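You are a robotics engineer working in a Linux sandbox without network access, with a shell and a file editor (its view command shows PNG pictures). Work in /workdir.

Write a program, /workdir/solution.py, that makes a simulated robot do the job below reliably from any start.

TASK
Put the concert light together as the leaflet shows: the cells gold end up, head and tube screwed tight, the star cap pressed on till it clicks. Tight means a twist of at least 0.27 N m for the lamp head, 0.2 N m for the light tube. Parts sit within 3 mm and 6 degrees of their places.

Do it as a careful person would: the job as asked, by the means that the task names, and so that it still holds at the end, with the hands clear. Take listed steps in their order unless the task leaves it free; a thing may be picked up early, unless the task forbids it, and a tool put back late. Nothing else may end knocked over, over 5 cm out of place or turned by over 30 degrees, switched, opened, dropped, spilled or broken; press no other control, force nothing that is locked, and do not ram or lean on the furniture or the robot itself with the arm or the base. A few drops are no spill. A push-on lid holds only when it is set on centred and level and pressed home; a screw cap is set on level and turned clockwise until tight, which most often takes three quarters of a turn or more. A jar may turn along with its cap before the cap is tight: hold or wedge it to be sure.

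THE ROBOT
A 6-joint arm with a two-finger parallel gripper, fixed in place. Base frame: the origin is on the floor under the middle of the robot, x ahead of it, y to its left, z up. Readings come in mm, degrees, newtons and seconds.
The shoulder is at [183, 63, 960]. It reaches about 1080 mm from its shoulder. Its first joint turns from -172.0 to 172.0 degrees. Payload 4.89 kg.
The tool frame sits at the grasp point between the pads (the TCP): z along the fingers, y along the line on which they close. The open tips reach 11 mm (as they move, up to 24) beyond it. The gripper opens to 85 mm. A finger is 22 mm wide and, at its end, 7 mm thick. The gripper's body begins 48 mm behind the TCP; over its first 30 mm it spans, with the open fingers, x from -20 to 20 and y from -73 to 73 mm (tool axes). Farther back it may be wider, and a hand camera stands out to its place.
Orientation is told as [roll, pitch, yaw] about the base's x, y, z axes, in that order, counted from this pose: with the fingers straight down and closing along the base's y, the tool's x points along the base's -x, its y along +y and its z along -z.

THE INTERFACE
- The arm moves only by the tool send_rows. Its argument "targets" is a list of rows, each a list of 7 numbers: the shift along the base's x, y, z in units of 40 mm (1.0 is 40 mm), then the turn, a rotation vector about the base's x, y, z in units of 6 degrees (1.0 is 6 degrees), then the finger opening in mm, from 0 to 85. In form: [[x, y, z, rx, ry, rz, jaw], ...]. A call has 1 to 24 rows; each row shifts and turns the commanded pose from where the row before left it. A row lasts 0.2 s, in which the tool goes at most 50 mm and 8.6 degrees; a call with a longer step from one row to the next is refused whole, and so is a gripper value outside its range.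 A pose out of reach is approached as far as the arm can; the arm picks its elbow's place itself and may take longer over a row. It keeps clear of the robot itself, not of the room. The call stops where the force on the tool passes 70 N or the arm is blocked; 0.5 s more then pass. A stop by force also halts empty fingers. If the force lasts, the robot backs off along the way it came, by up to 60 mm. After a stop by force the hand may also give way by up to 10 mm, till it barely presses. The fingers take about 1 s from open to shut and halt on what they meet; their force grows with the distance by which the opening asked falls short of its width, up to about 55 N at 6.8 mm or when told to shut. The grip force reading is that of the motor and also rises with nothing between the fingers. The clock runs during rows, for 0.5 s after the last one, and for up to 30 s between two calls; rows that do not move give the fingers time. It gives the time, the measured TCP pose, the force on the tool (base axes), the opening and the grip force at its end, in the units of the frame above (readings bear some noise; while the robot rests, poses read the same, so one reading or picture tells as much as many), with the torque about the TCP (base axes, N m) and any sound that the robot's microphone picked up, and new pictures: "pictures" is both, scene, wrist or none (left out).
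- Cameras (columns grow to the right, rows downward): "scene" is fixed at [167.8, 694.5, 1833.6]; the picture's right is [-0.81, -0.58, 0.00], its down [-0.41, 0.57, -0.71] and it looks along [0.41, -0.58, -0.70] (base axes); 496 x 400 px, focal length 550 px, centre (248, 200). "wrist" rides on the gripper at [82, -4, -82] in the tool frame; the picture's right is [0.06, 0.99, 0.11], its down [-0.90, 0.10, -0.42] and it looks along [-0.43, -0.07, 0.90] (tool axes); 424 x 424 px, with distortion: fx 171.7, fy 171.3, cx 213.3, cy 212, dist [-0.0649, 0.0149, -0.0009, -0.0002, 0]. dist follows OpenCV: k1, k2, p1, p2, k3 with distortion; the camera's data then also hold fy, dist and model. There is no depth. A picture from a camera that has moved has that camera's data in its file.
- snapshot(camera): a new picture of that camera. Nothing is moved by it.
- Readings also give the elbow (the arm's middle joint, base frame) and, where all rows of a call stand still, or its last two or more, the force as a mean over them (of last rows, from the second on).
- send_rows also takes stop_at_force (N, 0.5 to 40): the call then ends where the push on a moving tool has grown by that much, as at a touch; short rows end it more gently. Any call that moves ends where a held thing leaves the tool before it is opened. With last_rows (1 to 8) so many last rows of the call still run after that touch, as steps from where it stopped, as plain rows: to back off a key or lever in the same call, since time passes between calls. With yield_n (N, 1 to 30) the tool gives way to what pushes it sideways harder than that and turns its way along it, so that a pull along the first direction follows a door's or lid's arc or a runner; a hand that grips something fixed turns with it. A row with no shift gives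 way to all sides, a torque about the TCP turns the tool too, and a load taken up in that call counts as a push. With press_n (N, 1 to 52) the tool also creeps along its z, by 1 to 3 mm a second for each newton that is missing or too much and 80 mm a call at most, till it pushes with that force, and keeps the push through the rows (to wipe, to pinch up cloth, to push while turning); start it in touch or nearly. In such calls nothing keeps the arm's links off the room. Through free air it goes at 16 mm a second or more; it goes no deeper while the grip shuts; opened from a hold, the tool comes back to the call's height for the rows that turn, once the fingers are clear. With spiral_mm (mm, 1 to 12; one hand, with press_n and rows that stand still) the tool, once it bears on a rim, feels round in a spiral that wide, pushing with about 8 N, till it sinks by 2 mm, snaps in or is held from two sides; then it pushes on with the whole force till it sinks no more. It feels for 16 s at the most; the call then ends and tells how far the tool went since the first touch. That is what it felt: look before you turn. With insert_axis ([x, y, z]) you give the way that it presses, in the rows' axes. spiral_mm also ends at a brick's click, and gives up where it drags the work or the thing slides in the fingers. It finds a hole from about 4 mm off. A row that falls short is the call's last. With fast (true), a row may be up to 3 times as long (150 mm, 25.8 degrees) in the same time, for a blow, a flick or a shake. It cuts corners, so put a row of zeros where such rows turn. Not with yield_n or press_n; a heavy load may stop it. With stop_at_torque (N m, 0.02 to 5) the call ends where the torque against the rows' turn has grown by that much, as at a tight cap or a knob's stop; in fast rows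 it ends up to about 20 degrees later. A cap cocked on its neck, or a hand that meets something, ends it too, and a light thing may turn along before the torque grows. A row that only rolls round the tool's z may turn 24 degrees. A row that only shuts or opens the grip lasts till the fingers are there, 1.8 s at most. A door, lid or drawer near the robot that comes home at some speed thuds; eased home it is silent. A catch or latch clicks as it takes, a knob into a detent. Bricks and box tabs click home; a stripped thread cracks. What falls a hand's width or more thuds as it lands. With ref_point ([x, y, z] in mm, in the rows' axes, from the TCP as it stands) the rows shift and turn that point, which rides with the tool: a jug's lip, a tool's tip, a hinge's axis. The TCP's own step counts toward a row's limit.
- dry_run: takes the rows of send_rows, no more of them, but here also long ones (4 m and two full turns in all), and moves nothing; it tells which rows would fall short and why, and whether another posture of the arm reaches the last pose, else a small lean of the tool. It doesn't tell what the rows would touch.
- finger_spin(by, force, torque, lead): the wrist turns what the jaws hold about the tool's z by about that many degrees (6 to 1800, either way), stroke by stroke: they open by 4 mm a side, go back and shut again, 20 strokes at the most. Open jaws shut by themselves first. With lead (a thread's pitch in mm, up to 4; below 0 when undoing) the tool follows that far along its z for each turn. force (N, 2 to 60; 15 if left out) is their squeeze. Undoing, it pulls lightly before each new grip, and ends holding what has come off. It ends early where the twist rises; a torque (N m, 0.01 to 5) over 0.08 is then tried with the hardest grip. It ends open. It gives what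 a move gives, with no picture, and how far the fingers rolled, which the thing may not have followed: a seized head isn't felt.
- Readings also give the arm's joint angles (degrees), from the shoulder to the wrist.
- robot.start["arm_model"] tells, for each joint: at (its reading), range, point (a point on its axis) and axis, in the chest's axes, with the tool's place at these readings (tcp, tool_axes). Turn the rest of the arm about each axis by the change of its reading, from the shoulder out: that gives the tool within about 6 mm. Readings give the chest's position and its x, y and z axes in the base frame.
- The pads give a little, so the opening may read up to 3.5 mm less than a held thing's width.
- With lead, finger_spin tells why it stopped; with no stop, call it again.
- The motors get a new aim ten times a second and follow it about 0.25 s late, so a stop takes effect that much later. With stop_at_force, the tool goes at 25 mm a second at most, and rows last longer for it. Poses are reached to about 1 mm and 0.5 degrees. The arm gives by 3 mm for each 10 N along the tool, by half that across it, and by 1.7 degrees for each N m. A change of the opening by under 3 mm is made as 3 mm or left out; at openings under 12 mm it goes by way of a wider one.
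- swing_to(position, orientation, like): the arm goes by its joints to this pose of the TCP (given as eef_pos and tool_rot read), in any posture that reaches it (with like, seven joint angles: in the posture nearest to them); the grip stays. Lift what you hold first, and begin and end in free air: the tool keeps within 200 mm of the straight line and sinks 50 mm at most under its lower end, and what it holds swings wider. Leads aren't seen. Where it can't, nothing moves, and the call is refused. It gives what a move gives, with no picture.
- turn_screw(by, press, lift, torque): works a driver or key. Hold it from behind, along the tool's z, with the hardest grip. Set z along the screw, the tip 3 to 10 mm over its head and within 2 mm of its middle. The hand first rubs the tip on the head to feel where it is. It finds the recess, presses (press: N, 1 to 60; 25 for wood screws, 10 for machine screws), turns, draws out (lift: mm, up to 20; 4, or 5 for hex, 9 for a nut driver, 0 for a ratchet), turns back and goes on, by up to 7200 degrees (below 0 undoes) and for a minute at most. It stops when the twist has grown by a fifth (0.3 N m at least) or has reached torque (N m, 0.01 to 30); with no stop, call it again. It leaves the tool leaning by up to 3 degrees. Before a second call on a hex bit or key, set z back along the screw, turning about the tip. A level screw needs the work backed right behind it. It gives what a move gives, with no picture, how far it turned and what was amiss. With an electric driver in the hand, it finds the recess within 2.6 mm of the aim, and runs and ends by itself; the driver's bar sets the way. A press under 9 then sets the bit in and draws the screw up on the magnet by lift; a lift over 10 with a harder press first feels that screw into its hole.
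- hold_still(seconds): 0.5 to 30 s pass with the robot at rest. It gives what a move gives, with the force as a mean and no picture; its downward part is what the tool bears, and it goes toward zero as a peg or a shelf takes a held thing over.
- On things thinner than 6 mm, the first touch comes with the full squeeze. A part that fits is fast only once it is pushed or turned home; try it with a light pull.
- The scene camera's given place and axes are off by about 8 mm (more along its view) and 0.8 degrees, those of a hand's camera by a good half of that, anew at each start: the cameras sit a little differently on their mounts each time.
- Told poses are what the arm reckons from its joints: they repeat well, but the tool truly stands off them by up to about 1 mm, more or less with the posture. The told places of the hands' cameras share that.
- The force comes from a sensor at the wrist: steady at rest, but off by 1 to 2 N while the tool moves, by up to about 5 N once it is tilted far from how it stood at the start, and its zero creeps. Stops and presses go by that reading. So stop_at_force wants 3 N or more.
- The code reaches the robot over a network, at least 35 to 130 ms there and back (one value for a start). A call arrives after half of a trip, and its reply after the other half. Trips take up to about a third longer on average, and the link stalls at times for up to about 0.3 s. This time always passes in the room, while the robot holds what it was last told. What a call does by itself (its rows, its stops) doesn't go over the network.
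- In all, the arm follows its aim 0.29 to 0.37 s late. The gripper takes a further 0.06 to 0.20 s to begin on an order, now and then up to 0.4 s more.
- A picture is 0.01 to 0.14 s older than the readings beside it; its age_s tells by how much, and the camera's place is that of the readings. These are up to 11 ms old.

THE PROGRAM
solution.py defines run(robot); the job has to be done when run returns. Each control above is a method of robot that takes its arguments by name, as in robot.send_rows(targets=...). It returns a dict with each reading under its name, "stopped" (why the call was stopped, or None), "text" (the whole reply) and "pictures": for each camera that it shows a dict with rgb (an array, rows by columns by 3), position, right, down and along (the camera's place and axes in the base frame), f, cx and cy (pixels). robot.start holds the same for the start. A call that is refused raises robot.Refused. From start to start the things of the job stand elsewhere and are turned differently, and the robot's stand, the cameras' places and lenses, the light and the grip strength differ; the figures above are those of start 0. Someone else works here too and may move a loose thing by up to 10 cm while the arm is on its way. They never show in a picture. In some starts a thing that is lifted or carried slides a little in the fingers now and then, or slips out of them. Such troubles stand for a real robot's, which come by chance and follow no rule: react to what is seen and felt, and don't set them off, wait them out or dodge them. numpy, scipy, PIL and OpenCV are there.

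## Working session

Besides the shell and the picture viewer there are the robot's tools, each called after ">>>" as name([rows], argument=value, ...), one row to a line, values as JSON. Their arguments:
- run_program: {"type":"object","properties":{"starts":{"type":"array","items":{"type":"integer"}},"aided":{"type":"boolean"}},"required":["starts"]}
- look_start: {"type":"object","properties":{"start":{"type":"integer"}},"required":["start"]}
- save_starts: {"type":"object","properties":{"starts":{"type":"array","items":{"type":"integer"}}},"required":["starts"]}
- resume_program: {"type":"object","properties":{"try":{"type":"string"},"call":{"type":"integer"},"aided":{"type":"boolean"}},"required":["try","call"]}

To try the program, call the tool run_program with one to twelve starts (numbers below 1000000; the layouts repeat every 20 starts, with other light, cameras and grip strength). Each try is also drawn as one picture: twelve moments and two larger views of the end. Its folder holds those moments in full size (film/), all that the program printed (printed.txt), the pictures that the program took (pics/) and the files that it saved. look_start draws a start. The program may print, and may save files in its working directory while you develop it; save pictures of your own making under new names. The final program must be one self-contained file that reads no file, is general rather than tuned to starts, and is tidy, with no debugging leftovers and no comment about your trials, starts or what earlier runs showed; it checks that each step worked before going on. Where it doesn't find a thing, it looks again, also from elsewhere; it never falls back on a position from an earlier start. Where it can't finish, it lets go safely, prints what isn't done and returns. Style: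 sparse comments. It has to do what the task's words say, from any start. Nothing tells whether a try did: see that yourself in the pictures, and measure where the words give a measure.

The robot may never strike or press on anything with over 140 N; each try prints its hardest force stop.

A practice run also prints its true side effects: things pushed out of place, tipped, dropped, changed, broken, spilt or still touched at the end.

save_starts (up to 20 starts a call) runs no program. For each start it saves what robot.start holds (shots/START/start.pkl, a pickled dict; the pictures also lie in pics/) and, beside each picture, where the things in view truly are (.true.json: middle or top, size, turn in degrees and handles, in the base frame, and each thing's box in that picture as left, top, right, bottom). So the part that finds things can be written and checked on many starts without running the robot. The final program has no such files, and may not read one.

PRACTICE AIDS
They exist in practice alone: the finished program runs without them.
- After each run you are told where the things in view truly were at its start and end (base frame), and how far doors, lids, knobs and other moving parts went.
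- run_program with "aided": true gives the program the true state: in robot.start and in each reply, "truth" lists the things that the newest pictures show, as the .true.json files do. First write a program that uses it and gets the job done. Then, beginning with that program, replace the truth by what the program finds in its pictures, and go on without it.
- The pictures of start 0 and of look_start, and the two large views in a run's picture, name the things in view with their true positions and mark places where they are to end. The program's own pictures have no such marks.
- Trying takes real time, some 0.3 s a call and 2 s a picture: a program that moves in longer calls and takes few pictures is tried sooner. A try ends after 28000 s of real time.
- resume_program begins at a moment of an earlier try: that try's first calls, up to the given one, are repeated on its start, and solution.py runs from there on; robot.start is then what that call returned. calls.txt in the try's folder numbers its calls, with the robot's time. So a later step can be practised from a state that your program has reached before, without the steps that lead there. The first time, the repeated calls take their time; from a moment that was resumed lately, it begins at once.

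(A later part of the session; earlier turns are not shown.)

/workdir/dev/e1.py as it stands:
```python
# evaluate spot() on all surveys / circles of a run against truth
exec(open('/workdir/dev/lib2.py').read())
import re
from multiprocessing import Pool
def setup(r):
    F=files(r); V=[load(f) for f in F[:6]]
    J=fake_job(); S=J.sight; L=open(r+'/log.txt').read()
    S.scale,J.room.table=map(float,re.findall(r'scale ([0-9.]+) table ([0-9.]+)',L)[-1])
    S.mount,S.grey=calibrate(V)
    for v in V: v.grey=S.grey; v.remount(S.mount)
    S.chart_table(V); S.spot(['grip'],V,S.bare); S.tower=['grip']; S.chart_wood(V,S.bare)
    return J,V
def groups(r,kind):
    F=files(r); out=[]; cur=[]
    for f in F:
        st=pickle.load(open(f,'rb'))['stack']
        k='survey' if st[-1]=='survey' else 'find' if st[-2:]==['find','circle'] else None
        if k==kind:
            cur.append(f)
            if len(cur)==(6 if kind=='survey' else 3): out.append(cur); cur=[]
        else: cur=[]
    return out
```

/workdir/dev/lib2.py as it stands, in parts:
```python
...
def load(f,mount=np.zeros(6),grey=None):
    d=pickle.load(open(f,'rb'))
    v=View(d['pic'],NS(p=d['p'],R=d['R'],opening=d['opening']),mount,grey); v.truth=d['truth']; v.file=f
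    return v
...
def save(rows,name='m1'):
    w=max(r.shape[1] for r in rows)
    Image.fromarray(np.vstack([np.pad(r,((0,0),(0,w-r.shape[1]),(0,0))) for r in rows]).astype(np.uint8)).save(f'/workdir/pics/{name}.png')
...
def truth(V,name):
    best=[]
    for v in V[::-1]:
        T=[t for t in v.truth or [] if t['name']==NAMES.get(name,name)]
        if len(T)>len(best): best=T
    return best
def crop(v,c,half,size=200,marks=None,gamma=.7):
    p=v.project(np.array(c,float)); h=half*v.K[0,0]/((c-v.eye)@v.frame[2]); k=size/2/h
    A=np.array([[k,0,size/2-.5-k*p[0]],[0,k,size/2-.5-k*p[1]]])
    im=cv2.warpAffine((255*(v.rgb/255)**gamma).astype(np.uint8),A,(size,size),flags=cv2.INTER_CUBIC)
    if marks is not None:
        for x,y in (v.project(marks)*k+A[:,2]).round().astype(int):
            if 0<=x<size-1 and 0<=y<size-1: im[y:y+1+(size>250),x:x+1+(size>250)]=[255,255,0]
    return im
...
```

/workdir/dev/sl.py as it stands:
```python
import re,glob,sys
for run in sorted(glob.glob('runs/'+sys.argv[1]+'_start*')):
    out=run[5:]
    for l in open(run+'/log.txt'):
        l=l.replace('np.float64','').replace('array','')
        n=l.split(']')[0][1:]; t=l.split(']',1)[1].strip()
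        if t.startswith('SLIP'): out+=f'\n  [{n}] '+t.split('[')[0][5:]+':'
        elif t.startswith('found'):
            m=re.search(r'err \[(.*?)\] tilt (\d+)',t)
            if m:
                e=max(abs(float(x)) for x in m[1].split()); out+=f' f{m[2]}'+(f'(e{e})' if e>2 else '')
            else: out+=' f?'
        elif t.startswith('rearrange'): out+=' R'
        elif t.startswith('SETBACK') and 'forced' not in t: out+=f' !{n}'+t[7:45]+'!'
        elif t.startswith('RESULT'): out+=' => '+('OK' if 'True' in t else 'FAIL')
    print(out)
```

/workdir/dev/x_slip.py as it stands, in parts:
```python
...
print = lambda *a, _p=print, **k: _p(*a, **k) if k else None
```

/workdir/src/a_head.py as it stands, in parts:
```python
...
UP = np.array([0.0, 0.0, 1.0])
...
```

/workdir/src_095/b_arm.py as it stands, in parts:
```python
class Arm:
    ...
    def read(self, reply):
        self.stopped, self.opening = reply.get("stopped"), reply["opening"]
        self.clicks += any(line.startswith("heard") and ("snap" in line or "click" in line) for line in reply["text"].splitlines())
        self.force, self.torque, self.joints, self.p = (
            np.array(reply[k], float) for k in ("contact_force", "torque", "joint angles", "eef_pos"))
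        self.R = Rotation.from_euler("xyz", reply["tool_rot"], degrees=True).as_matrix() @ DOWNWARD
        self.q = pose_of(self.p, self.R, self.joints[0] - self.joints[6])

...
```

>>> run_program(starts=[109,2,3,12,13,114,16,119], aided=true)

```text
start 109: the program ran to its end; ended at 758 s after 472 calls; force stops 0; side effects: wr cell1 was dropped, not set down; picture: runs/099_start109/film.png
truly, at the start (base frame, mm): slim cell middle [523.0, 274.0, 763.0], turned -119.0 degrees; slim cell middle [530.0, 237.0, 763.0], turned 85.0 degrees; slim cell middle [538.0, 199.0, 763.0], turned -157.0 degrees; glitter rod middle [546.0, 159.0, 787.0], turned -107.0 degrees; lamp head middle [590.0, -209.0, 759.0], turned 108.0 degrees; light tube middle [540.0, -100.0, 754.0], turned 180.0 degrees; star cap middle [666.0, -322.0, 746.0], turned 165.0 degrees; leaflet middle [767.0, 140.0, 870.0], turned -85.0 degrees; cell holder middle [534.0, 218.0, 748.0], turned -79.0 degrees; light grip middle [618.0, -15.0, 785.0], turned -86.0 degrees
truly, at the end (base frame, mm): slim cell middle [523.0, 274.0, 763.0], turned -119.0 degrees; slim cell middle [532.0, 237.0, 764.0], turned 15.0 degrees; slim cell middle [538.0, 199.0, 763.0], turned -157.0 degrees; glitter rod middle [545.0, 159.0, 787.0], turned -94.0 degrees; lamp head middle [660.0, -210.0, 759.0], turned 113.0 degrees; light tube middle [541.0, -241.0, 790.0], turned 49.0 degrees; star cap middle [637.0, -346.0, 746.0], turned 169.0 degrees; light grip middle [618.0, -15.0, 785.0], turned -86.0 degrees; leaflet middle [767.0, 140.0, 870.0], turned -85.0 degrees

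start 2: the program ran to its end; ended at 556 s after 351 calls; force stops 0; side effects: none; picture: runs/099_start2/film.png
truly, at the start (base frame, mm): slim cell middle [579.0, 42.0, 762.0], turned 1.0 degrees; slim cell middle [578.0, 4.0, 762.0], turned 156.0 degrees; slim cell middle [577.0, -35.0, 762.0], turned 39.0 degrees; glitter rod middle [577.0, -75.0, 786.0], turned -129.0 degrees; lamp head middle [649.0, -525.0, 758.0], turned -30.0 degrees; light tube middle [496.0, -355.0, 752.0], turned -91.0 degrees; star cap middle [350.0, -586.0, 745.0], turned 6.0 degrees; light grip middle [559.0, -268.0, 784.0], turned -96.0 degrees
truly, at the end (base frame, mm): slim cell middle [571.0, 211.0, 758.0], turned -97.0 degrees; slim cell middle [578.0, 4.0, 762.0], turned 156.0 degrees; slim cell middle [577.0, -35.0, 762.0], turned 39.0 degrees; glitter rod middle [577.0, -75.0, 786.0], turned -121.0 degrees; lamp head middle [631.0, -504.0, 758.0], turned -29.0 degrees; light tube middle [452.0, -419.0, 788.0], turned 28.0 degrees; star cap middle [336.0, -565.0, 745.0], turned 9.0 degrees; light grip middle [559.0, -268.0, 784.0], turned -96.0 degrees; leaflet middle [772.0, -204.0, 863.0], turned -97.0 degrees; cell holder middle [578.0, -15.0, 747.0], turned -91.0 degrees

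start 3: the program ran to its end; ended at 685 s after 414 calls; force stops 0; side effects: none; picture: runs/099_start3/film.png
truly, at the start (base frame, mm): slim cell middle [753.0, -74.0, 759.0], turned -80.0 degrees; slim cell middle [733.0, -112.0, 759.0], turned -154.0 degrees; slim cell middle [713.0, -150.0, 759.0], turned -42.0 degrees; glitter rod middle [692.0, -190.0, 786.0], turned 101.0 degrees; lamp head middle [626.0, -430.0, 755.0], turned 163.0 degrees; light tube middle [781.0, -363.0, 749.0], turned 81.0 degrees; star cap middle [602.0, -538.0, 741.0], turned -85.0 degrees
truly, at the end (base frame, mm): slim cell middle [753.0, -74.0, 759.0], turned -80.0 degrees; slim cell middle [734.0, -112.0, 759.0], turned -145.0 degrees; glitter rod middle [691.0, -190.0, 786.0], turned 126.0 degrees; lamp head middle [630.0, -30.0, 755.0], turned 86.0 degrees; light tube middle [691.0, 120.0, 789.0], turned 161.0 degrees; star cap middle [563.0, -495.0, 741.0], turned -72.0 degrees; cell holder middle [723.0, -131.0, 743.0], turned -118.0 degrees; light grip middle [660.0, -290.0, 784.0], turned -111.0 degrees

start 12: the program ran to its end; ended at 581 s after 336 calls; force stops 0; side effects: none; picture: runs/099_start12/film.png
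truly, at the start (base frame, mm): slim cell middle [456.0, -14.0, 773.0], turned 72.0 degrees; slim cell middle [460.0, -54.0, 773.0], turned 126.0 degrees; slim cell middle [464.0, -94.0, 773.0], turned 56.0 degrees; glitter rod middle [469.0, -135.0, 798.0], turned -21.0 degrees; lamp head middle [561.0, -347.0, 769.0], turned -147.0 degrees; light tube middle [604.0, -430.0, 763.0], turned -157.0 degrees; star cap middle [488.0, -517.0, 756.0], turned 3.0 degrees; cell holder middle [462.0, -74.0, 758.0], turned -84.0 degrees; leaflet middle [757.0, -179.0, 871.0], turned -89.0 degrees
truly, at the end (base frame, mm): glitter rod middle [481.0, -144.0, 816.0], turned -23.0 degrees; lamp head middle [563.0, -339.0, 769.0], turned -144.0 degrees; light tube middle [479.0, -417.0, 801.0], turned 53.0 degrees; star cap middle [454.0, -538.0, 756.0], turned 0.0 degrees; light grip middle [591.0, -209.0, 796.0], turned -90.0 degrees; leaflet middle [759.0, -178.0, 871.0], turned -88.0 degrees; cell holder middle [462.0, -74.0, 758.0], turned -84.0 degrees

start 13: the program ran to its end; ended at 752 s after 450 calls; force stops 0; side effects: wr head was dropped, not set down; picture: runs/099_start13/film.png
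truly, at the start (base frame, mm): slim cell middle [511.0, 142.0, 774.0], turned 126.0 degrees; slim cell middle [519.0, 105.0, 774.0], turned 94.0 degrees; slim cell middle [528.0, 69.0, 774.0], turned 14.0 degrees; glitter rod middle [537.0, 31.0, 797.0], turned 8.0 degrees; lamp head middle [526.0, -163.0, 770.0], turned -89.0 degrees; light tube middle [608.0, -281.0, 764.0], turned -111.0 degrees; star cap middle [646.0, -410.0, 757.0], turned 145.0 degrees; light grip middle [603.0, -121.0, 795.0], turned -88.0 degrees
truly, at the end (base frame, mm): slim cell middle [510.0, 143.0, 774.0], turned 119.0 degrees; slim cell middle [516.0, 119.0, 776.0], turned 155.0 degrees; slim cell middle [528.0, 69.0, 774.0], turned 14.0 degrees; glitter rod middle [511.0, -240.0, 793.0], turned -113.0 degrees; lamp head middle [538.0, -156.0, 770.0], turned -86.0 degrees; light tube middle [631.0, -330.0, 799.0], turned -159.0 degrees; star cap middle [541.0, -450.0, 757.0], turned -168.0 degrees; light grip middle [603.0, -121.0, 795.0], turned -88.0 degrees; leaflet middle [792.0, 48.0, 892.0], turned -87.0 degrees

start 114: the program ran to its end; ended at 517 s after 328 calls; force stops 0; side effects: wr head was dropped, not set down; picture: runs/099_start114/film.png
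truly, at the start (base frame, mm): slim cell middle [594.0, 123.0, 763.0], turned -158.0 degrees; slim cell middle [584.0, 84.0, 763.0], turned 25.0 degrees; slim cell middle [575.0, 44.0, 763.0], turned -166.0 degrees; glitter rod middle [565.0, 3.0, 789.0], turned -123.0 degrees; lamp head middle [634.0, -183.0, 759.0], turned -23.0 degrees; light tube middle [527.0, -177.0, 753.0], turned -66.0 degrees; star cap middle [674.0, -302.0, 746.0], turned -13.0 degrees; light grip middle [630.0, -48.0, 787.0], turned -87.0 degrees; cell holder middle [580.0, 64.0, 748.0], turned -103.0 degrees; leaflet middle [788.0, 77.0, 869.0], turned -84.0 degrees
truly, at the end (base frame, mm): slim cell middle [611.0, 47.0, 759.0], turned -113.0 degrees; slim cell middle [584.0, 84.0, 763.0], turned 25.0 degrees; slim cell middle [575.0, 44.0, 763.0], turned -166.0 degrees; glitter rod middle [565.0, 4.0, 789.0], turned -115.0 degrees; lamp head middle [633.0, -181.0, 759.0], turned -19.0 degrees; light tube middle [574.0, -207.0, 792.0], turned 45.0 degrees; star cap middle [689.0, -22.0, 754.0], turned 168.0 degrees; light grip middle [630.0, -48.0, 787.0], turned -87.0 degrees; cell holder middle [580.0, 64.0, 748.0], turned -103.0 degrees; leaflet middle [788.0, 77.0, 869.0], turned -84.0 degrees

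start 16: the program ran to its end; ended at 670 s after 416 calls; force stops 0; side effects: none; picture: runs/099_start16/film.png
truly, at the start (base frame, mm): slim cell middle [631.0, 252.0, 759.0], turned 67.0 degrees; slim cell middle [654.0, 218.0, 759.0], turned 6.0 degrees; slim cell middle [677.0, 184.0, 759.0], turned -120.0 degrees; glitter rod middle [702.0, 148.0, 785.0], turned -172.0 degrees; lamp head middle [546.0, -105.0, 755.0], turned -75.0 degrees; light tube middle [671.0, -327.0, 749.0], turned 160.0 degrees; star cap middle [659.0, -168.0, 741.0], turned 37.0 degrees
truly, at the end (base frame, mm): slim cell middle [631.0, 252.0, 759.0], turned 67.0 degrees; slim cell middle [654.0, 218.0, 759.0], turned 6.0 degrees; slim cell middle [570.0, 90.0, 755.0], turned 130.0 degrees; glitter rod middle [539.0, 390.0, 781.0], turned -87.0 degrees; lamp head middle [547.0, -105.0, 755.0], turned -73.0 degrees; light tube middle [631.0, -331.0, 788.0], turned 48.0 degrees; star cap middle [627.0, -211.0, 741.0], turned 35.0 degrees; light grip middle [669.0, -46.0, 783.0], turned -86.0 degrees; leaflet middle [904.0, -67.0, 864.0], turned -95.0 degrees

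start 119: the program ran to its end; ended at 643 s after 395 calls; force stops 0; side effects: none; picture: runs/099_start119/film.png
truly, at the start (base frame, mm): slim cell middle [539.0, 61.0, 774.0], turned -44.0 degrees; slim cell middle [540.0, 23.0, 774.0], turned -106.0 degrees; slim cell middle [541.0, -16.0, 774.0], turned 79.0 degrees; glitter rod middle [541.0, -57.0, 799.0], turned 57.0 degrees; lamp head middle [654.0, -301.0, 770.0], turned 172.0 degrees; light tube middle [699.0, -185.0, 765.0], turned -7.0 degrees; star cap middle [496.0, -335.0, 758.0], turned 37.0 degrees; light grip middle [620.0, -174.0, 796.0], turned -92.0 degrees; cell holder middle [540.0, 3.0, 760.0], turned -89.0 degrees
truly, at the end (base frame, mm): slim cell middle [540.0, 211.0, 770.0], turned 52.0 degrees; slim cell middle [540.0, 23.0, 774.0], turned -106.0 degrees; slim cell middle [541.0, -16.0, 774.0], turned 79.0 degrees; glitter rod middle [542.0, -57.0, 799.0], turned 46.0 degrees; lamp head middle [600.0, -360.0, 770.0], turned -12.0 degrees; light tube middle [690.0, 120.0, 801.0], turned 16.0 degrees; star cap middle [458.0, -360.0, 758.0], turned 35.0 degrees; cell holder middle [540.0, 3.0, 760.0], turned -89.0 degrees; leaflet middle [888.0, -30.0, 886.0], turned -105.0 degrees; light grip middle [620.0, -174.0, 796.0], turned -92.0 degrees
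```

```bash
cd /workdir && python dev/sl.py 099 | tr -d '\n' | sed 's/099_/\n/g'; echo; grep -h "stopped\|out of reach" runs/099*/moves.txt | grep -v "lower\|touch" | cut -c1-200 | head; awk '{ for(i=1;i<=NF;i++) if ($i=="F") { x=$(i+1); y=$(i+2); z=$(i+3); gsub(/[][,]/,"",x); gsub(/[][,]/,"",y); gsub(/[][,]/,"",z); if (x*x+y*y+z*z>16) print } }' runs/099_start12/moves.txt | cut -c1-150 | head; python - <<'E'
import pickle,glob
last=None
for f in sorted(glob.glob('/workdir/runs/099_start12/*.pkl')):
    d=pickle.load(open(f,'rb'))
    for t in d['truth'] or []:
        if t['name']=='leaflet' and (t['centre'],t['yaw'])!=last: last=(t['centre'],t['yaw']); print(f[-40:],d['call'],last)
E
```

```text
start109 f90 R f0 f0  [112] cap : f0 => OK f0  [170] cell 1 : f90 !190 there is no room to grasp the cell 1! f90 !201 there is no room to grasp the cell 1! f90 !212 there is no room to grasp the cell 1! f90 !223 there is no room to grasp the cell 1! => FAIL f0  [250] head : f93 R f93 R f0 => OK f0  [345] rod : f0 => OK f0  [385] tube : f90 R !421 the arm was stopped on its way (stopp! f90 R f0 => OK
start114 f90 R f0 f0  [111] cap : f94 !131 there is no room to grasp the cap! f94 !142 there is no room to grasp the cap! f94 !153 there is no room to grasp the cap! f94 !164 there is no room to grasp the cap! => FAIL f0  [186] cell 1 : f0 => OK f0  [231] head : f0 => OK f0  [274] rod : f0 => OK f0  [307] tube : f0 => OK
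start119 f90 R f0 f0  [104] cap : f0 => OK f0  [159] cell 1 : f90 R f0 => OK f0  [242] head : f93 R f0 => OK f0  [311] rod : f0 => OK f0  [344] tube : f90 R f0 => OK
start12 f90 R f0 f0  [109] cap : f0 => OK f0  [158] cell 1 : f0 => OK f0  [202] head : f0 => OK f0  [238] rod : f0 => OK f0  [278] tube : f90(e11.8) R f180 => OK
start13 f90 R f0 f0  [116] cap : f94 R f0 => OK f0  [200] cell 1 : f78 !220 there is no room to grasp the cell 1! f78(e2.3) !231 there is no room to grasp the cell 1! f78 !242 there is no room to grasp the cell 1! f78 !253 there is no room to grasp the cell 1! => FAIL f0  [278] head : f0 => OK f0  [311] rod : f90 R f0 => OK f0  [398] tube : f90 R f0 => OK
start16 f90 R f0 f0  [119] cap : f0 => OK f0  [168] cell 1 : f90 R f90 R f0 => OK f0  [271] head : f0 => OK f0  [316] rod : f90 R f0 => OK f0  [404] tube : f0 => OK
start2 f90 R f0 f0  [113] cap : f0 => OK f0  [170] cell 1 : f90 R f0 => OK f0  [249] head : f0 => OK f0  [290] rod : f0 => OK f0  [330] tube : f0 => OK
start3 f90 R f90 R f0 f0  [133] cap : f0 => OK f0  [187] cell 1 : f0 => OK f0  [230] head : f93 R f0 => OK f0  [318] rod : f0 => OK f0  [358] tube : f90 R f0 => OK
421 recover.ready.set_down.travel.move.follow 674.2 [499.4, -170.1, 835.1] [35.3, 0.6, -84.5] F [-1.0, -0.4, 0.6] T [0.06, -0.12, -0.01] o 25.6 ['stopped in row 10: the held thing left the tool; the c
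63 prepare.ready.set_down.travel.move.follow 125.8 [564.3, -431.3, 846.3] [-26.8, -46.9, -21.6] F [1.3, -0.7, -4.3] T [-0.35, -0.12, -0.18] o 32.4 
64 prepare.ready.set_down.travel.move.follow 127.5 [559.6, -434.2, 847.8] [0.0, -55.1, -52.6] F [1.4, -0.2, -5.0] T [-0.44, -0.2, -0.21] o 32.4 
65 prepare.ready.set_down.feel 128.6 [559.6, -434.1, 847.9] [-0.1, -55.1, -52.5] F [1.6, -0.5, -5.1] T [-0.43, -0.2, -0.21] o 32.4 
67 prepare.ready.set_down.release.grip 133.1 [559.8, -434.2, 825.9] [-0.1, -55.3, -52.6] F [1.5, -0.5, -3.7] T [-0.34, -0.15, -0.18] o 64.1 
68 prepare.ready.set_down.move.follow 135.1 [529.0, -394.7, 859.6] [-0.1, -55.3, -52.6] F [2.2, -1.0, -4.0] T [-0.32, -0.11, -0.22] o 64.1 
320 recover.ready.set_down.travel.move.follow 548.0 [598.5, -304.8, 912.3] [-26.1, 32.1, -154.5] F [1.0, -3.0, -3.0] T [0.54, 0.05, 0.13] o 32.4 
326 recover.ready.set_down.move.follow 562.9 [444.0, -361.9, 877.7] [0.4, -55.1, -58.3] F [1.3, -0.9, -4.4] T [-0.41, -0.19, -0.18] o 64.1 
/runs/099_start12/001_prepare.survey.pkl 6 ([757.0, -179.0, 871.0], -89.0)
s/099_start12/066_recover.ready.find.pkl 283 ([759.0, -178.0, 871.0], -88.0)
```

```bash
cd /workdir && for d in runs/099*; do grep -B1 "found tube.*tilt 90" $d/log.txt | grep spot | sed 's/np.float64//g; s/array//g; s/  */ /g; s/[()]//g' | cut -c1-140; done; cat > dev/e6.py <<'E'
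exec(open('/workdir/dev/e1.py').read())
r='runs/099_start12'
J,_=setup(r); S=J.sight; rows=[]
for g in groups(r,'find'):
    V=[load(f,S.mount,S.grey) for f in g]
    T=truth(V,'tube')
    if T and norm((V[0].p-T[0]['centre'])[:2])<30:
        t=T[0]; print(g[0][-30:],t['centre'],t['tilt'],t['yaw'])
        rows.append(np.hstack([crop(v,np.array(t['centre'],float)+UP*10*(t['tilt']!=90),62,220,gamma=1) for v in V]))
rows=rows[-4:] if len(rows)<5 else [rows[0],rows[-4],rows[-2],rows[-1]]
save([np.hstack(rows[:2]),np.hstack(rows[2:])])
E
OMP_NUM_THREADS=1 python dev/e6.py
```

```text
[49] spot ['tube'] [1.35, [539.5, -99.5, 754.1], [0., 1., 0.], 1.12, [539.5, -99.5, 754.1], [-0., -1., 0.]]
[409] spot ['tube'] [1.42, [ 487.4, -176.2, 754.1], [-0.72, -0.7 , 0. ], 1.22, [ 487.3, -176.2, 754.1], [0.72, 0.7 , 0. ]]
[445] spot ['tube'] [1.43, [ 553.5, -225.3, 754.1], [-0.28, -0.96, 0. ], 1.22, [ 553.6, -225.2, 754.1], [0.28, 0.96, 0. ]]
[49] spot ['tube'] [1.42, [ 527.6, -177.5, 754.6], [-0.91, -0.41, 0. ], 1.21, [ 527.7, -177.4, 754.6], [0.91, 0.41, 0. ]]
[44] spot ['tube'] [1.32, [ 699.5, -184.7, 765.5], [-0.12, -0.99, 0. ], 1.09, [ 699.5, -184.6, 765.5], [0.12, 0.99, 0. ]]
[368] spot ['tube'] [1.33, [647.4, 4.2, 765.5], [0.05, 1. , 0. ], 1.11, [647.3, 4.2, 765.5], [-0.05, -1. , 0. ]]
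[49] spot ['tube'] [1.28, [ 603.3, -430.7, 763.6], [-0.4 , 0.92, 0. ], 1.08, [ 603.3, -430.7, 763.6], [ 0.4 , -0.92, 0. ]]
[307] spot ['tube'] [1.18, [ 632.8, -266.8, 763.6], [-0.76, -0.65, 0. ], 0.99, [ 633.7, -266. , 763.6], [0.76, 0.65, 0. ]]
[49] spot ['tube'] [1.46, [ 607.7, -281.8, 765.4], [-0.94, 0.35, 0. ], 1.26, [ 607.7, -281.8, 765.4], [ 0.94, -0.35, 0. ]]
[422] spot ['tube'] [1.49, [ 650.5, -364.7, 765.4], [-0.06, -1. , 0. ], 1.28, [ 650.5, -364.7, 765.4], [0.05, 1. , 0. ]]
[58] spot ['tube'] [1.43, [ 716.7, -284.8, 749.8], [0.33, 0.95, 0. ], 1.19, [ 716.6, -284.8, 749.8], [-0.33, -0.95, 0. ]]
[49] spot ['tube'] [1.38, [ 495.2, -355.2, 752.5], [-1. , 0.01, 0. ], 1.12, [ 495.1, -355.2, 752.5], [ 1. , -0.01, 0. ]]
[46] spot ['tube'] [1.31, [ 780.9, -363.1, 749.3], [ 0.99, -0.16, 0. ], 1.12, [ 781. , -363.2, 749.3], [-0.99, 0.16, 0. ]]
[71] spot ['tube'] [1.38, [659.9, 60.1, 749.3], [ 0.99, -0.13, 0. ], 1.15, [660. , 60.1, 749.3], [-0.99, 0.12, 0. ]]
[387] spot ['tube'] [1.34, [719.9, 133.5, 749.3], [0.06, 1. , 0. ], 1.12, [719.9, 133.6, 749.3], [-0.07, -1. , 0. ]]
t12/009_prepare.ready.find.pkl [604.0, -430.0, 763.0] 90 -157.0
t12/014_prepare.ready.find.pkl [573.0, -450.0, 801.0] 0 15.0
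061_forced_slip.ready.find.pkl [573.0, -450.0, 801.0] 0 15.0
t12/069_recover.ready.find.pkl [621.0, -277.0, 763.0] 90 -50.0
t12/072_recover.ready.find.pkl [621.0, -277.0, 763.0] 90 -50.0
t12/077_recover.ready.find.pkl [479.0, -417.0, 801.0] 180 53.0
```

View /workdir/pics/m1.png

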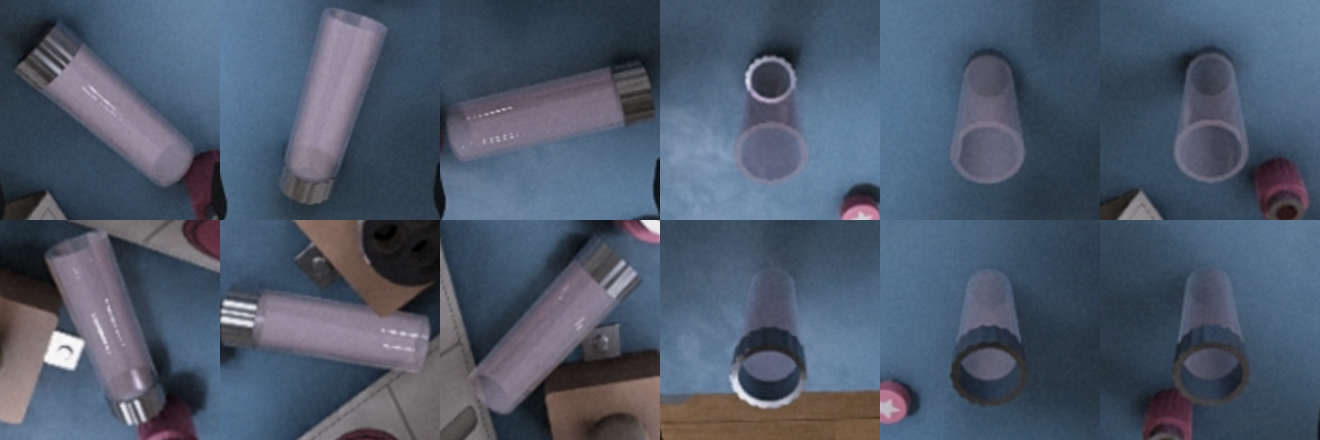

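```bash
cd /workdir && cat build.sh && wc -l src/*.py dev/hooks.py && cat src/a_head.py src/b_arm.py src/c_room.py
```

```text
#!/bin/bash
# build.sh dev|final
cd /workdir
if [ "$1" = final ]; then cat src/[a-g]_*.py | grep -v '^ *log(' > solution.py; else cat src/[a-g]_*.py $2 dev/hooks.py > solution.py; fi
python -m py_compile solution.py && wc solution.py
   65 src/a_head.py
  115 src/b_arm.py
   78 src/c_room.py
  127 src/d_part.py
  176 src/e_view.py
  263 src/f_sight.py
  394 src/g_job.py
   51 dev/hooks.py
 1269 total
"""Puts the concert light together: cells, lamp head, glitter rod, light tube, star cap.

Lengths are in mm, angles in degrees. A pose is (x, y, z, lean about x, lean about y, yaw).
"""
from copy import copy
from dataclasses import dataclass, replace
from functools import cached_property
from itertools import product

import cv2
import numpy as np
from numpy.linalg import norm
from scipy import ndimage
from scipy.spatial import cKDTree
from scipy.spatial.transform import Rotation

UP = np.array([0.0, 0.0, 1.0])
DOWNWARD = np.diag([-1.0, 1.0, -1.0])


class Setback(Exception):
    """A step went wrong and may be tried again."""


def turn(vector):
    return Rotation.from_rotvec(np.radians(vector)).as_matrix()


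def heading(angle):
    angle = np.radians(angle)
    return np.stack([np.cos(angle), np.sin(angle), 0 * angle], -1)


def bearing(vector):
    return np.degrees(np.arctan2(vector[1], vector[0]))


def wrap(angle, near=0.0, period=360.0):
    return (angle - near + period / 2) % period - period / 2 + near


def unit(vectors):
    return vectors / np.maximum(norm(vectors, axis=-1, keepdims=True), 1e-9)


def pose(point, yaw, pitch=0.0, roll=0.0):
    """A positive pitch raises the camera's side of the hand."""
    lean = pitch * heading(yaw + 90) + roll * heading(yaw)
    return np.array([*point, lean[0], lean[1], yaw], float)


def pose_of(point, R, near_yaw):
    side = np.cross(-UP, R[:, 2])
    lean = unit(side) * np.degrees(np.arctan2(norm(side), -R[2, 2]))
    return np.array([*point, lean[0], lean[1], wrap(bearing(-turn(-lean) @ R[:, 0]), near_yaw)])


def axes(q):
    return turn([q[3], q[4], 0]) @ turn(UP * q[5]) @ DOWNWARD


def shifted(q, shift=(0, 0, 0), yaw=0.0):
    return q + np.array([*shift, 0, 0, yaw])


class Arm:
    """Straight moves, touches and the arm's kinematics."""

    def __init__(self, robot):
        self.robot = robot
        self.model = {k: np.array(v, float) for k, v in robot.start["arm_model"].items()}
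        self.chest = np.array(robot.start["chest position"], float)
        self.jaw = min(85.0, robot.start["opening"])
        self.clicks = 0
        self.read(robot.start)

    def read(self, reply):
        self.stopped, self.opening = reply.get("stopped"), reply["opening"]
        self.clicks += any(line.startswith("heard") and ("snap" in line or "click" in line) for line in reply["text"].splitlines())
        self.force, self.torque, self.joints, self.p = (
            np.array(reply[k], float) for k in ("contact_force", "torque", "joint angles", "eef_pos"))
        self.R = Rotation.from_euler("xyz", reply["tool_rot"], degrees=True).as_matrix() @ DOWNWARD
        self.q = pose_of(self.p, self.R, self.joints[0] - self.joints[6])

    def send(self, steps, **options):
        rows = [[float(v) for v in (*np.divide(s[:3], 40), *np.divide(s[3:], 6), self.jaw)] for s in steps]
        for i in range(0, len(rows), 24):
            self.read(self.robot.send_rows(targets=rows[i:i + 24], **options))
            if self.stopped:
                break
        return self.stopped

    def follow(self, path, rest=1, **options):
        path = [self.q, *path]
        steps = [np.r_[b[:3] - a[:3], Rotation.from_matrix(axes(b) @ axes(a).T).as_rotvec(degrees=True)]
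                 for a, b in zip(path, path[1:])]
        return self.send(steps + [np.zeros(6)] * rest, **options)

    def move(self, goal, step=40.0, **options):
        way = goal - self.q
        n = int(max(norm(way[:3]) / step, (norm(way[3:5]) + abs(way[5])) / 8)) + 1
        return self.follow(np.linspace(self.q, goal, n + 1)[1:], **options)

    def settle(self, goal, within=0.25):
        """The arm stops a little differently each time, so it comes in anew until it stands close enough."""
        for k in range(1, 9):
            error = goal - self.q
            if norm(error[:2]) < within + 0.015 * k and abs(error[2]) < 0.8 and norm(error[3:5]) < 0.45:
                break
            aim = self.q + error / (1 if norm(error[:3]) > 1.2 else k)
            self.follow([shifted(aim, UP * 2 + heading(130.0 * k), 2), aim], rest=2)

    def lower(self, depth, step=2.5, force=5):
        n = int(depth / step) + 1
        return self.send([np.r_[-UP * depth / n, 0, 0, 0]] * n + [np.zeros(6)], stop_at_force=force)

    def lift(self, height, step=20.0):
        n = int(height / step) + 1
        return self.send([np.r_[UP * height / n, 0, 0, 0]] * n + [np.zeros(6)])

    def roll(self, angle, rate=20.0, **options):
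        """Turns about the tool's own axis, clockwise from above where the angle is positive."""
        n = max(1, int(np.ceil(abs(angle) / rate)))
        return self.send([np.r_[0, 0, 0, self.R[:, 2] * angle / n]] * n, **options)

    def grip(self, jaw):
        self.jaw = float(np.clip(jaw, 0, 85))
        self.send([np.zeros(6)])

    def press(self, force, rows=6, **options):
        return self.send([np.zeros(6)] * rows, press_n=force, **options)

    def feel(self, readings=3):
        """Force and torque, each as a mean."""
        felt = []
        for _ in range(readings):
            self.read(self.robot.hold_still(seconds=0.5))
            felt.append([self.force, self.torque])
        return np.mean(felt, axis=0)

    def ease(self, zero):
        """Backs off by the arm's own give until it hardly pushes any more."""
        for _ in range(4):
            push = (self.force - zero) @ self.R
            if norm(push) < 4:
                break
            self.send([np.r_[self.R @ (push * [0.15, 0.15, 0.33]), 0, 0, 0], np.zeros(6)])

    def square(self, point):
        """The yaw that puts the last joint in the middle of its range."""
        way = (point[:3] - self.chest - self.model["point"][0])[:2]
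        offset = (self.model["tcp"] - self.model["point"][0]) @ self.model["axis"][1]
        return bearing(way) - np.degrees(np.arcsin(min(1.0, offset / norm(way))))

    def chain(self, joints):
        R, t, points, spindles = np.eye(3), self.chest, [], []
        for point, axis, angle in zip(self.model["point"], self.model["axis"], joints - self.model["at"]):
            points.append(R @ point + t)
            spindles.append(R @ axis)
            R = R @ turn(axis * angle)
            t = points[-1] - R @ point
        return np.array(points), np.array(spindles), R @ self.model["tcp"] + t, R @ self.model["tool_axes"].T

    def posture(self, q):
        """The joints' places at a pose and the least room left in their ranges, or None if out of reach."""
        first = self.square(q)
        joints = np.array([first, 10, 0, 105, 115, 90, first - q[5]])
        for _ in range(30):
            points, spindles, p, R = self.chain(joints)
            error = np.r_[(q[:3] - p) / 300, Rotation.from_matrix(axes(q) @ R.T).as_rotvec()]
            if norm(error) < 0.003:
                room = np.minimum(joints - self.model["range"][:, 0], self.model["range"][:, 1] - joints)
                room[2] = 70 - abs(joints[5] - 90)
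                return points, room.min()
            J = np.r_[np.cross(spindles, p - points).T / 300, spindles.T]
            change = np.degrees(J.T @ np.linalg.solve(J @ J.T + 1e-3 * np.eye(6), error))
            joints = joints + change * min(1.0, 20 / np.abs(change).max())
        return None


def reach_of_tips(opening):
    return float(np.interp(opening, [0, 20, 40, 60, 85], [23.5, 23.2, 21.8, 18.5, 11]))


def hand_boxes(opening):
    """The least and greatest corners, in tool axes, of the fingers, their links, the palm, wrist and camera."""
    half, tip = opening / 2, reach_of_tips(opening)
    finger = [(-11, 11, half, half + 8, tip - 16, tip), (-13, 13, half, half + 17, tip - 38, tip - 16),
              (-20, 20, half, half + 34, -48, tip - 38)]
    boxes = np.array(finger + [(a, b, -d, -c, e, f) for a, b, c, d, e, f in finger]
                     + [(-20, 20, -73, 73, -80, -44), (-62, 42, -45, 45, -200, -72), (40, 112, -28, 28, -125, -64)])
    return boxes[:, 0::2], boxes[:, 1::2]


class Room:
    """What stands on the table, as points that the hand and arm keep away from."""

    def __init__(self, arm):
        self.arm = arm
        self.table = 0.0
        self.fixtures = {"floor": np.zeros((1, 3))}
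        self.parts = {}

    def cloud(self, ignore=()):
        return np.concatenate([*self.fixtures.values(), *(p.hull for name, p in self.parts.items() if name not in ignore)])

    def clearance(self, q, opening, ignore=(), load=None):
        R, (low, high) = axes(q), hand_boxes(opening)
        cloud = self.cloud(ignore)
        local = (cloud - q[:3]) @ R
        local = local[norm(local + [0, 0, 80], axis=1) < 200, None]
        gaps = [norm(np.maximum(0, np.maximum(low - local, local - high)), axis=2).min(initial=60),
                q[2] + np.minimum(low * R[2], high * R[2]).sum(1)[6:].min() - self.table]
        posture = self.arm.posture(q)
        if posture is None or posture[1] < 3:
            return -1.0
        elbow, wrist, offset = posture[0][3:6]
        centre = q[:3] - 242 * R[:, 2]
        links = np.concatenate([np.linspace(elbow, wrist, 10), np.linspace(wrist, offset, 4),
                                np.linspace(offset, centre, 4)])
        tree = cKDTree(cloud)
        stand = links - posture[0][0]
        gaps += [tree.query(links)[0].min() - 62, links[:, 2].min() - 62 - self.table,
                 np.maximum(norm(stand[:, :2], axis=1) - 260, stand[:, 2] + 100).min()]
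        if load is not None:
            load = load @ R.T + q[:3]
            gaps += [tree.query(load)[0].min(), load[:, 2].min() - self.table]
        return min(gaps)

    def lowest(self, poses, opening, gap, load=None):
        """By how much these poses have to be raised for all of them to keep that gap."""
        for rise in range(0, 400, 10):
            if all(self.clearance(shifted(q, UP * rise), opening, (), load) >= gap for q in poses):
                return rise
        raise Setback("found no free way for the arm")

    def travel(self, goal, jaw=None, load=None):
        """Goes up, across on the lowest free slope, and down to a pose."""
        arm = self.arm
        jaw = arm.jaw if jaw is None else jaw
        way = goal - arm.q
        share = np.linspace(0, 1, int(norm(way[:2]) / 20 + norm(way[3:]) / 12) + 2)
        path = arm.q + share[:, None] * way
        path[1:-1, 2] = np.maximum(path[1:-1, 2], self.table + 85)
        floor = path[:, 2] + [self.lowest([q], max(jaw, arm.opening), 14, load) for q in path]
        starts = floor[0] + np.arange(0, 400, 10)
        ends = np.max((floor[1:] - np.outer(starts, 1 - share[1:])) / share[1:], axis=1)
        k = np.argmin(starts + ends + 0.5 * abs(starts - ends))
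        start, end = path[0], path[-1]
        start[2], end[2] = starts[k], ends[k]
        legs = [start] * bool(start[2] > arm.p[2] + 3) + [end] + [goal] * bool(end[2] > goal[2] + 0.5)
        for leg in legs:
            if leg is end:
                arm.jaw = jaw
            if arm.move(leg, step=40 if load is None else 30):
                raise Setback(f"the arm was stopped on its way ({arm.stopped})")
```

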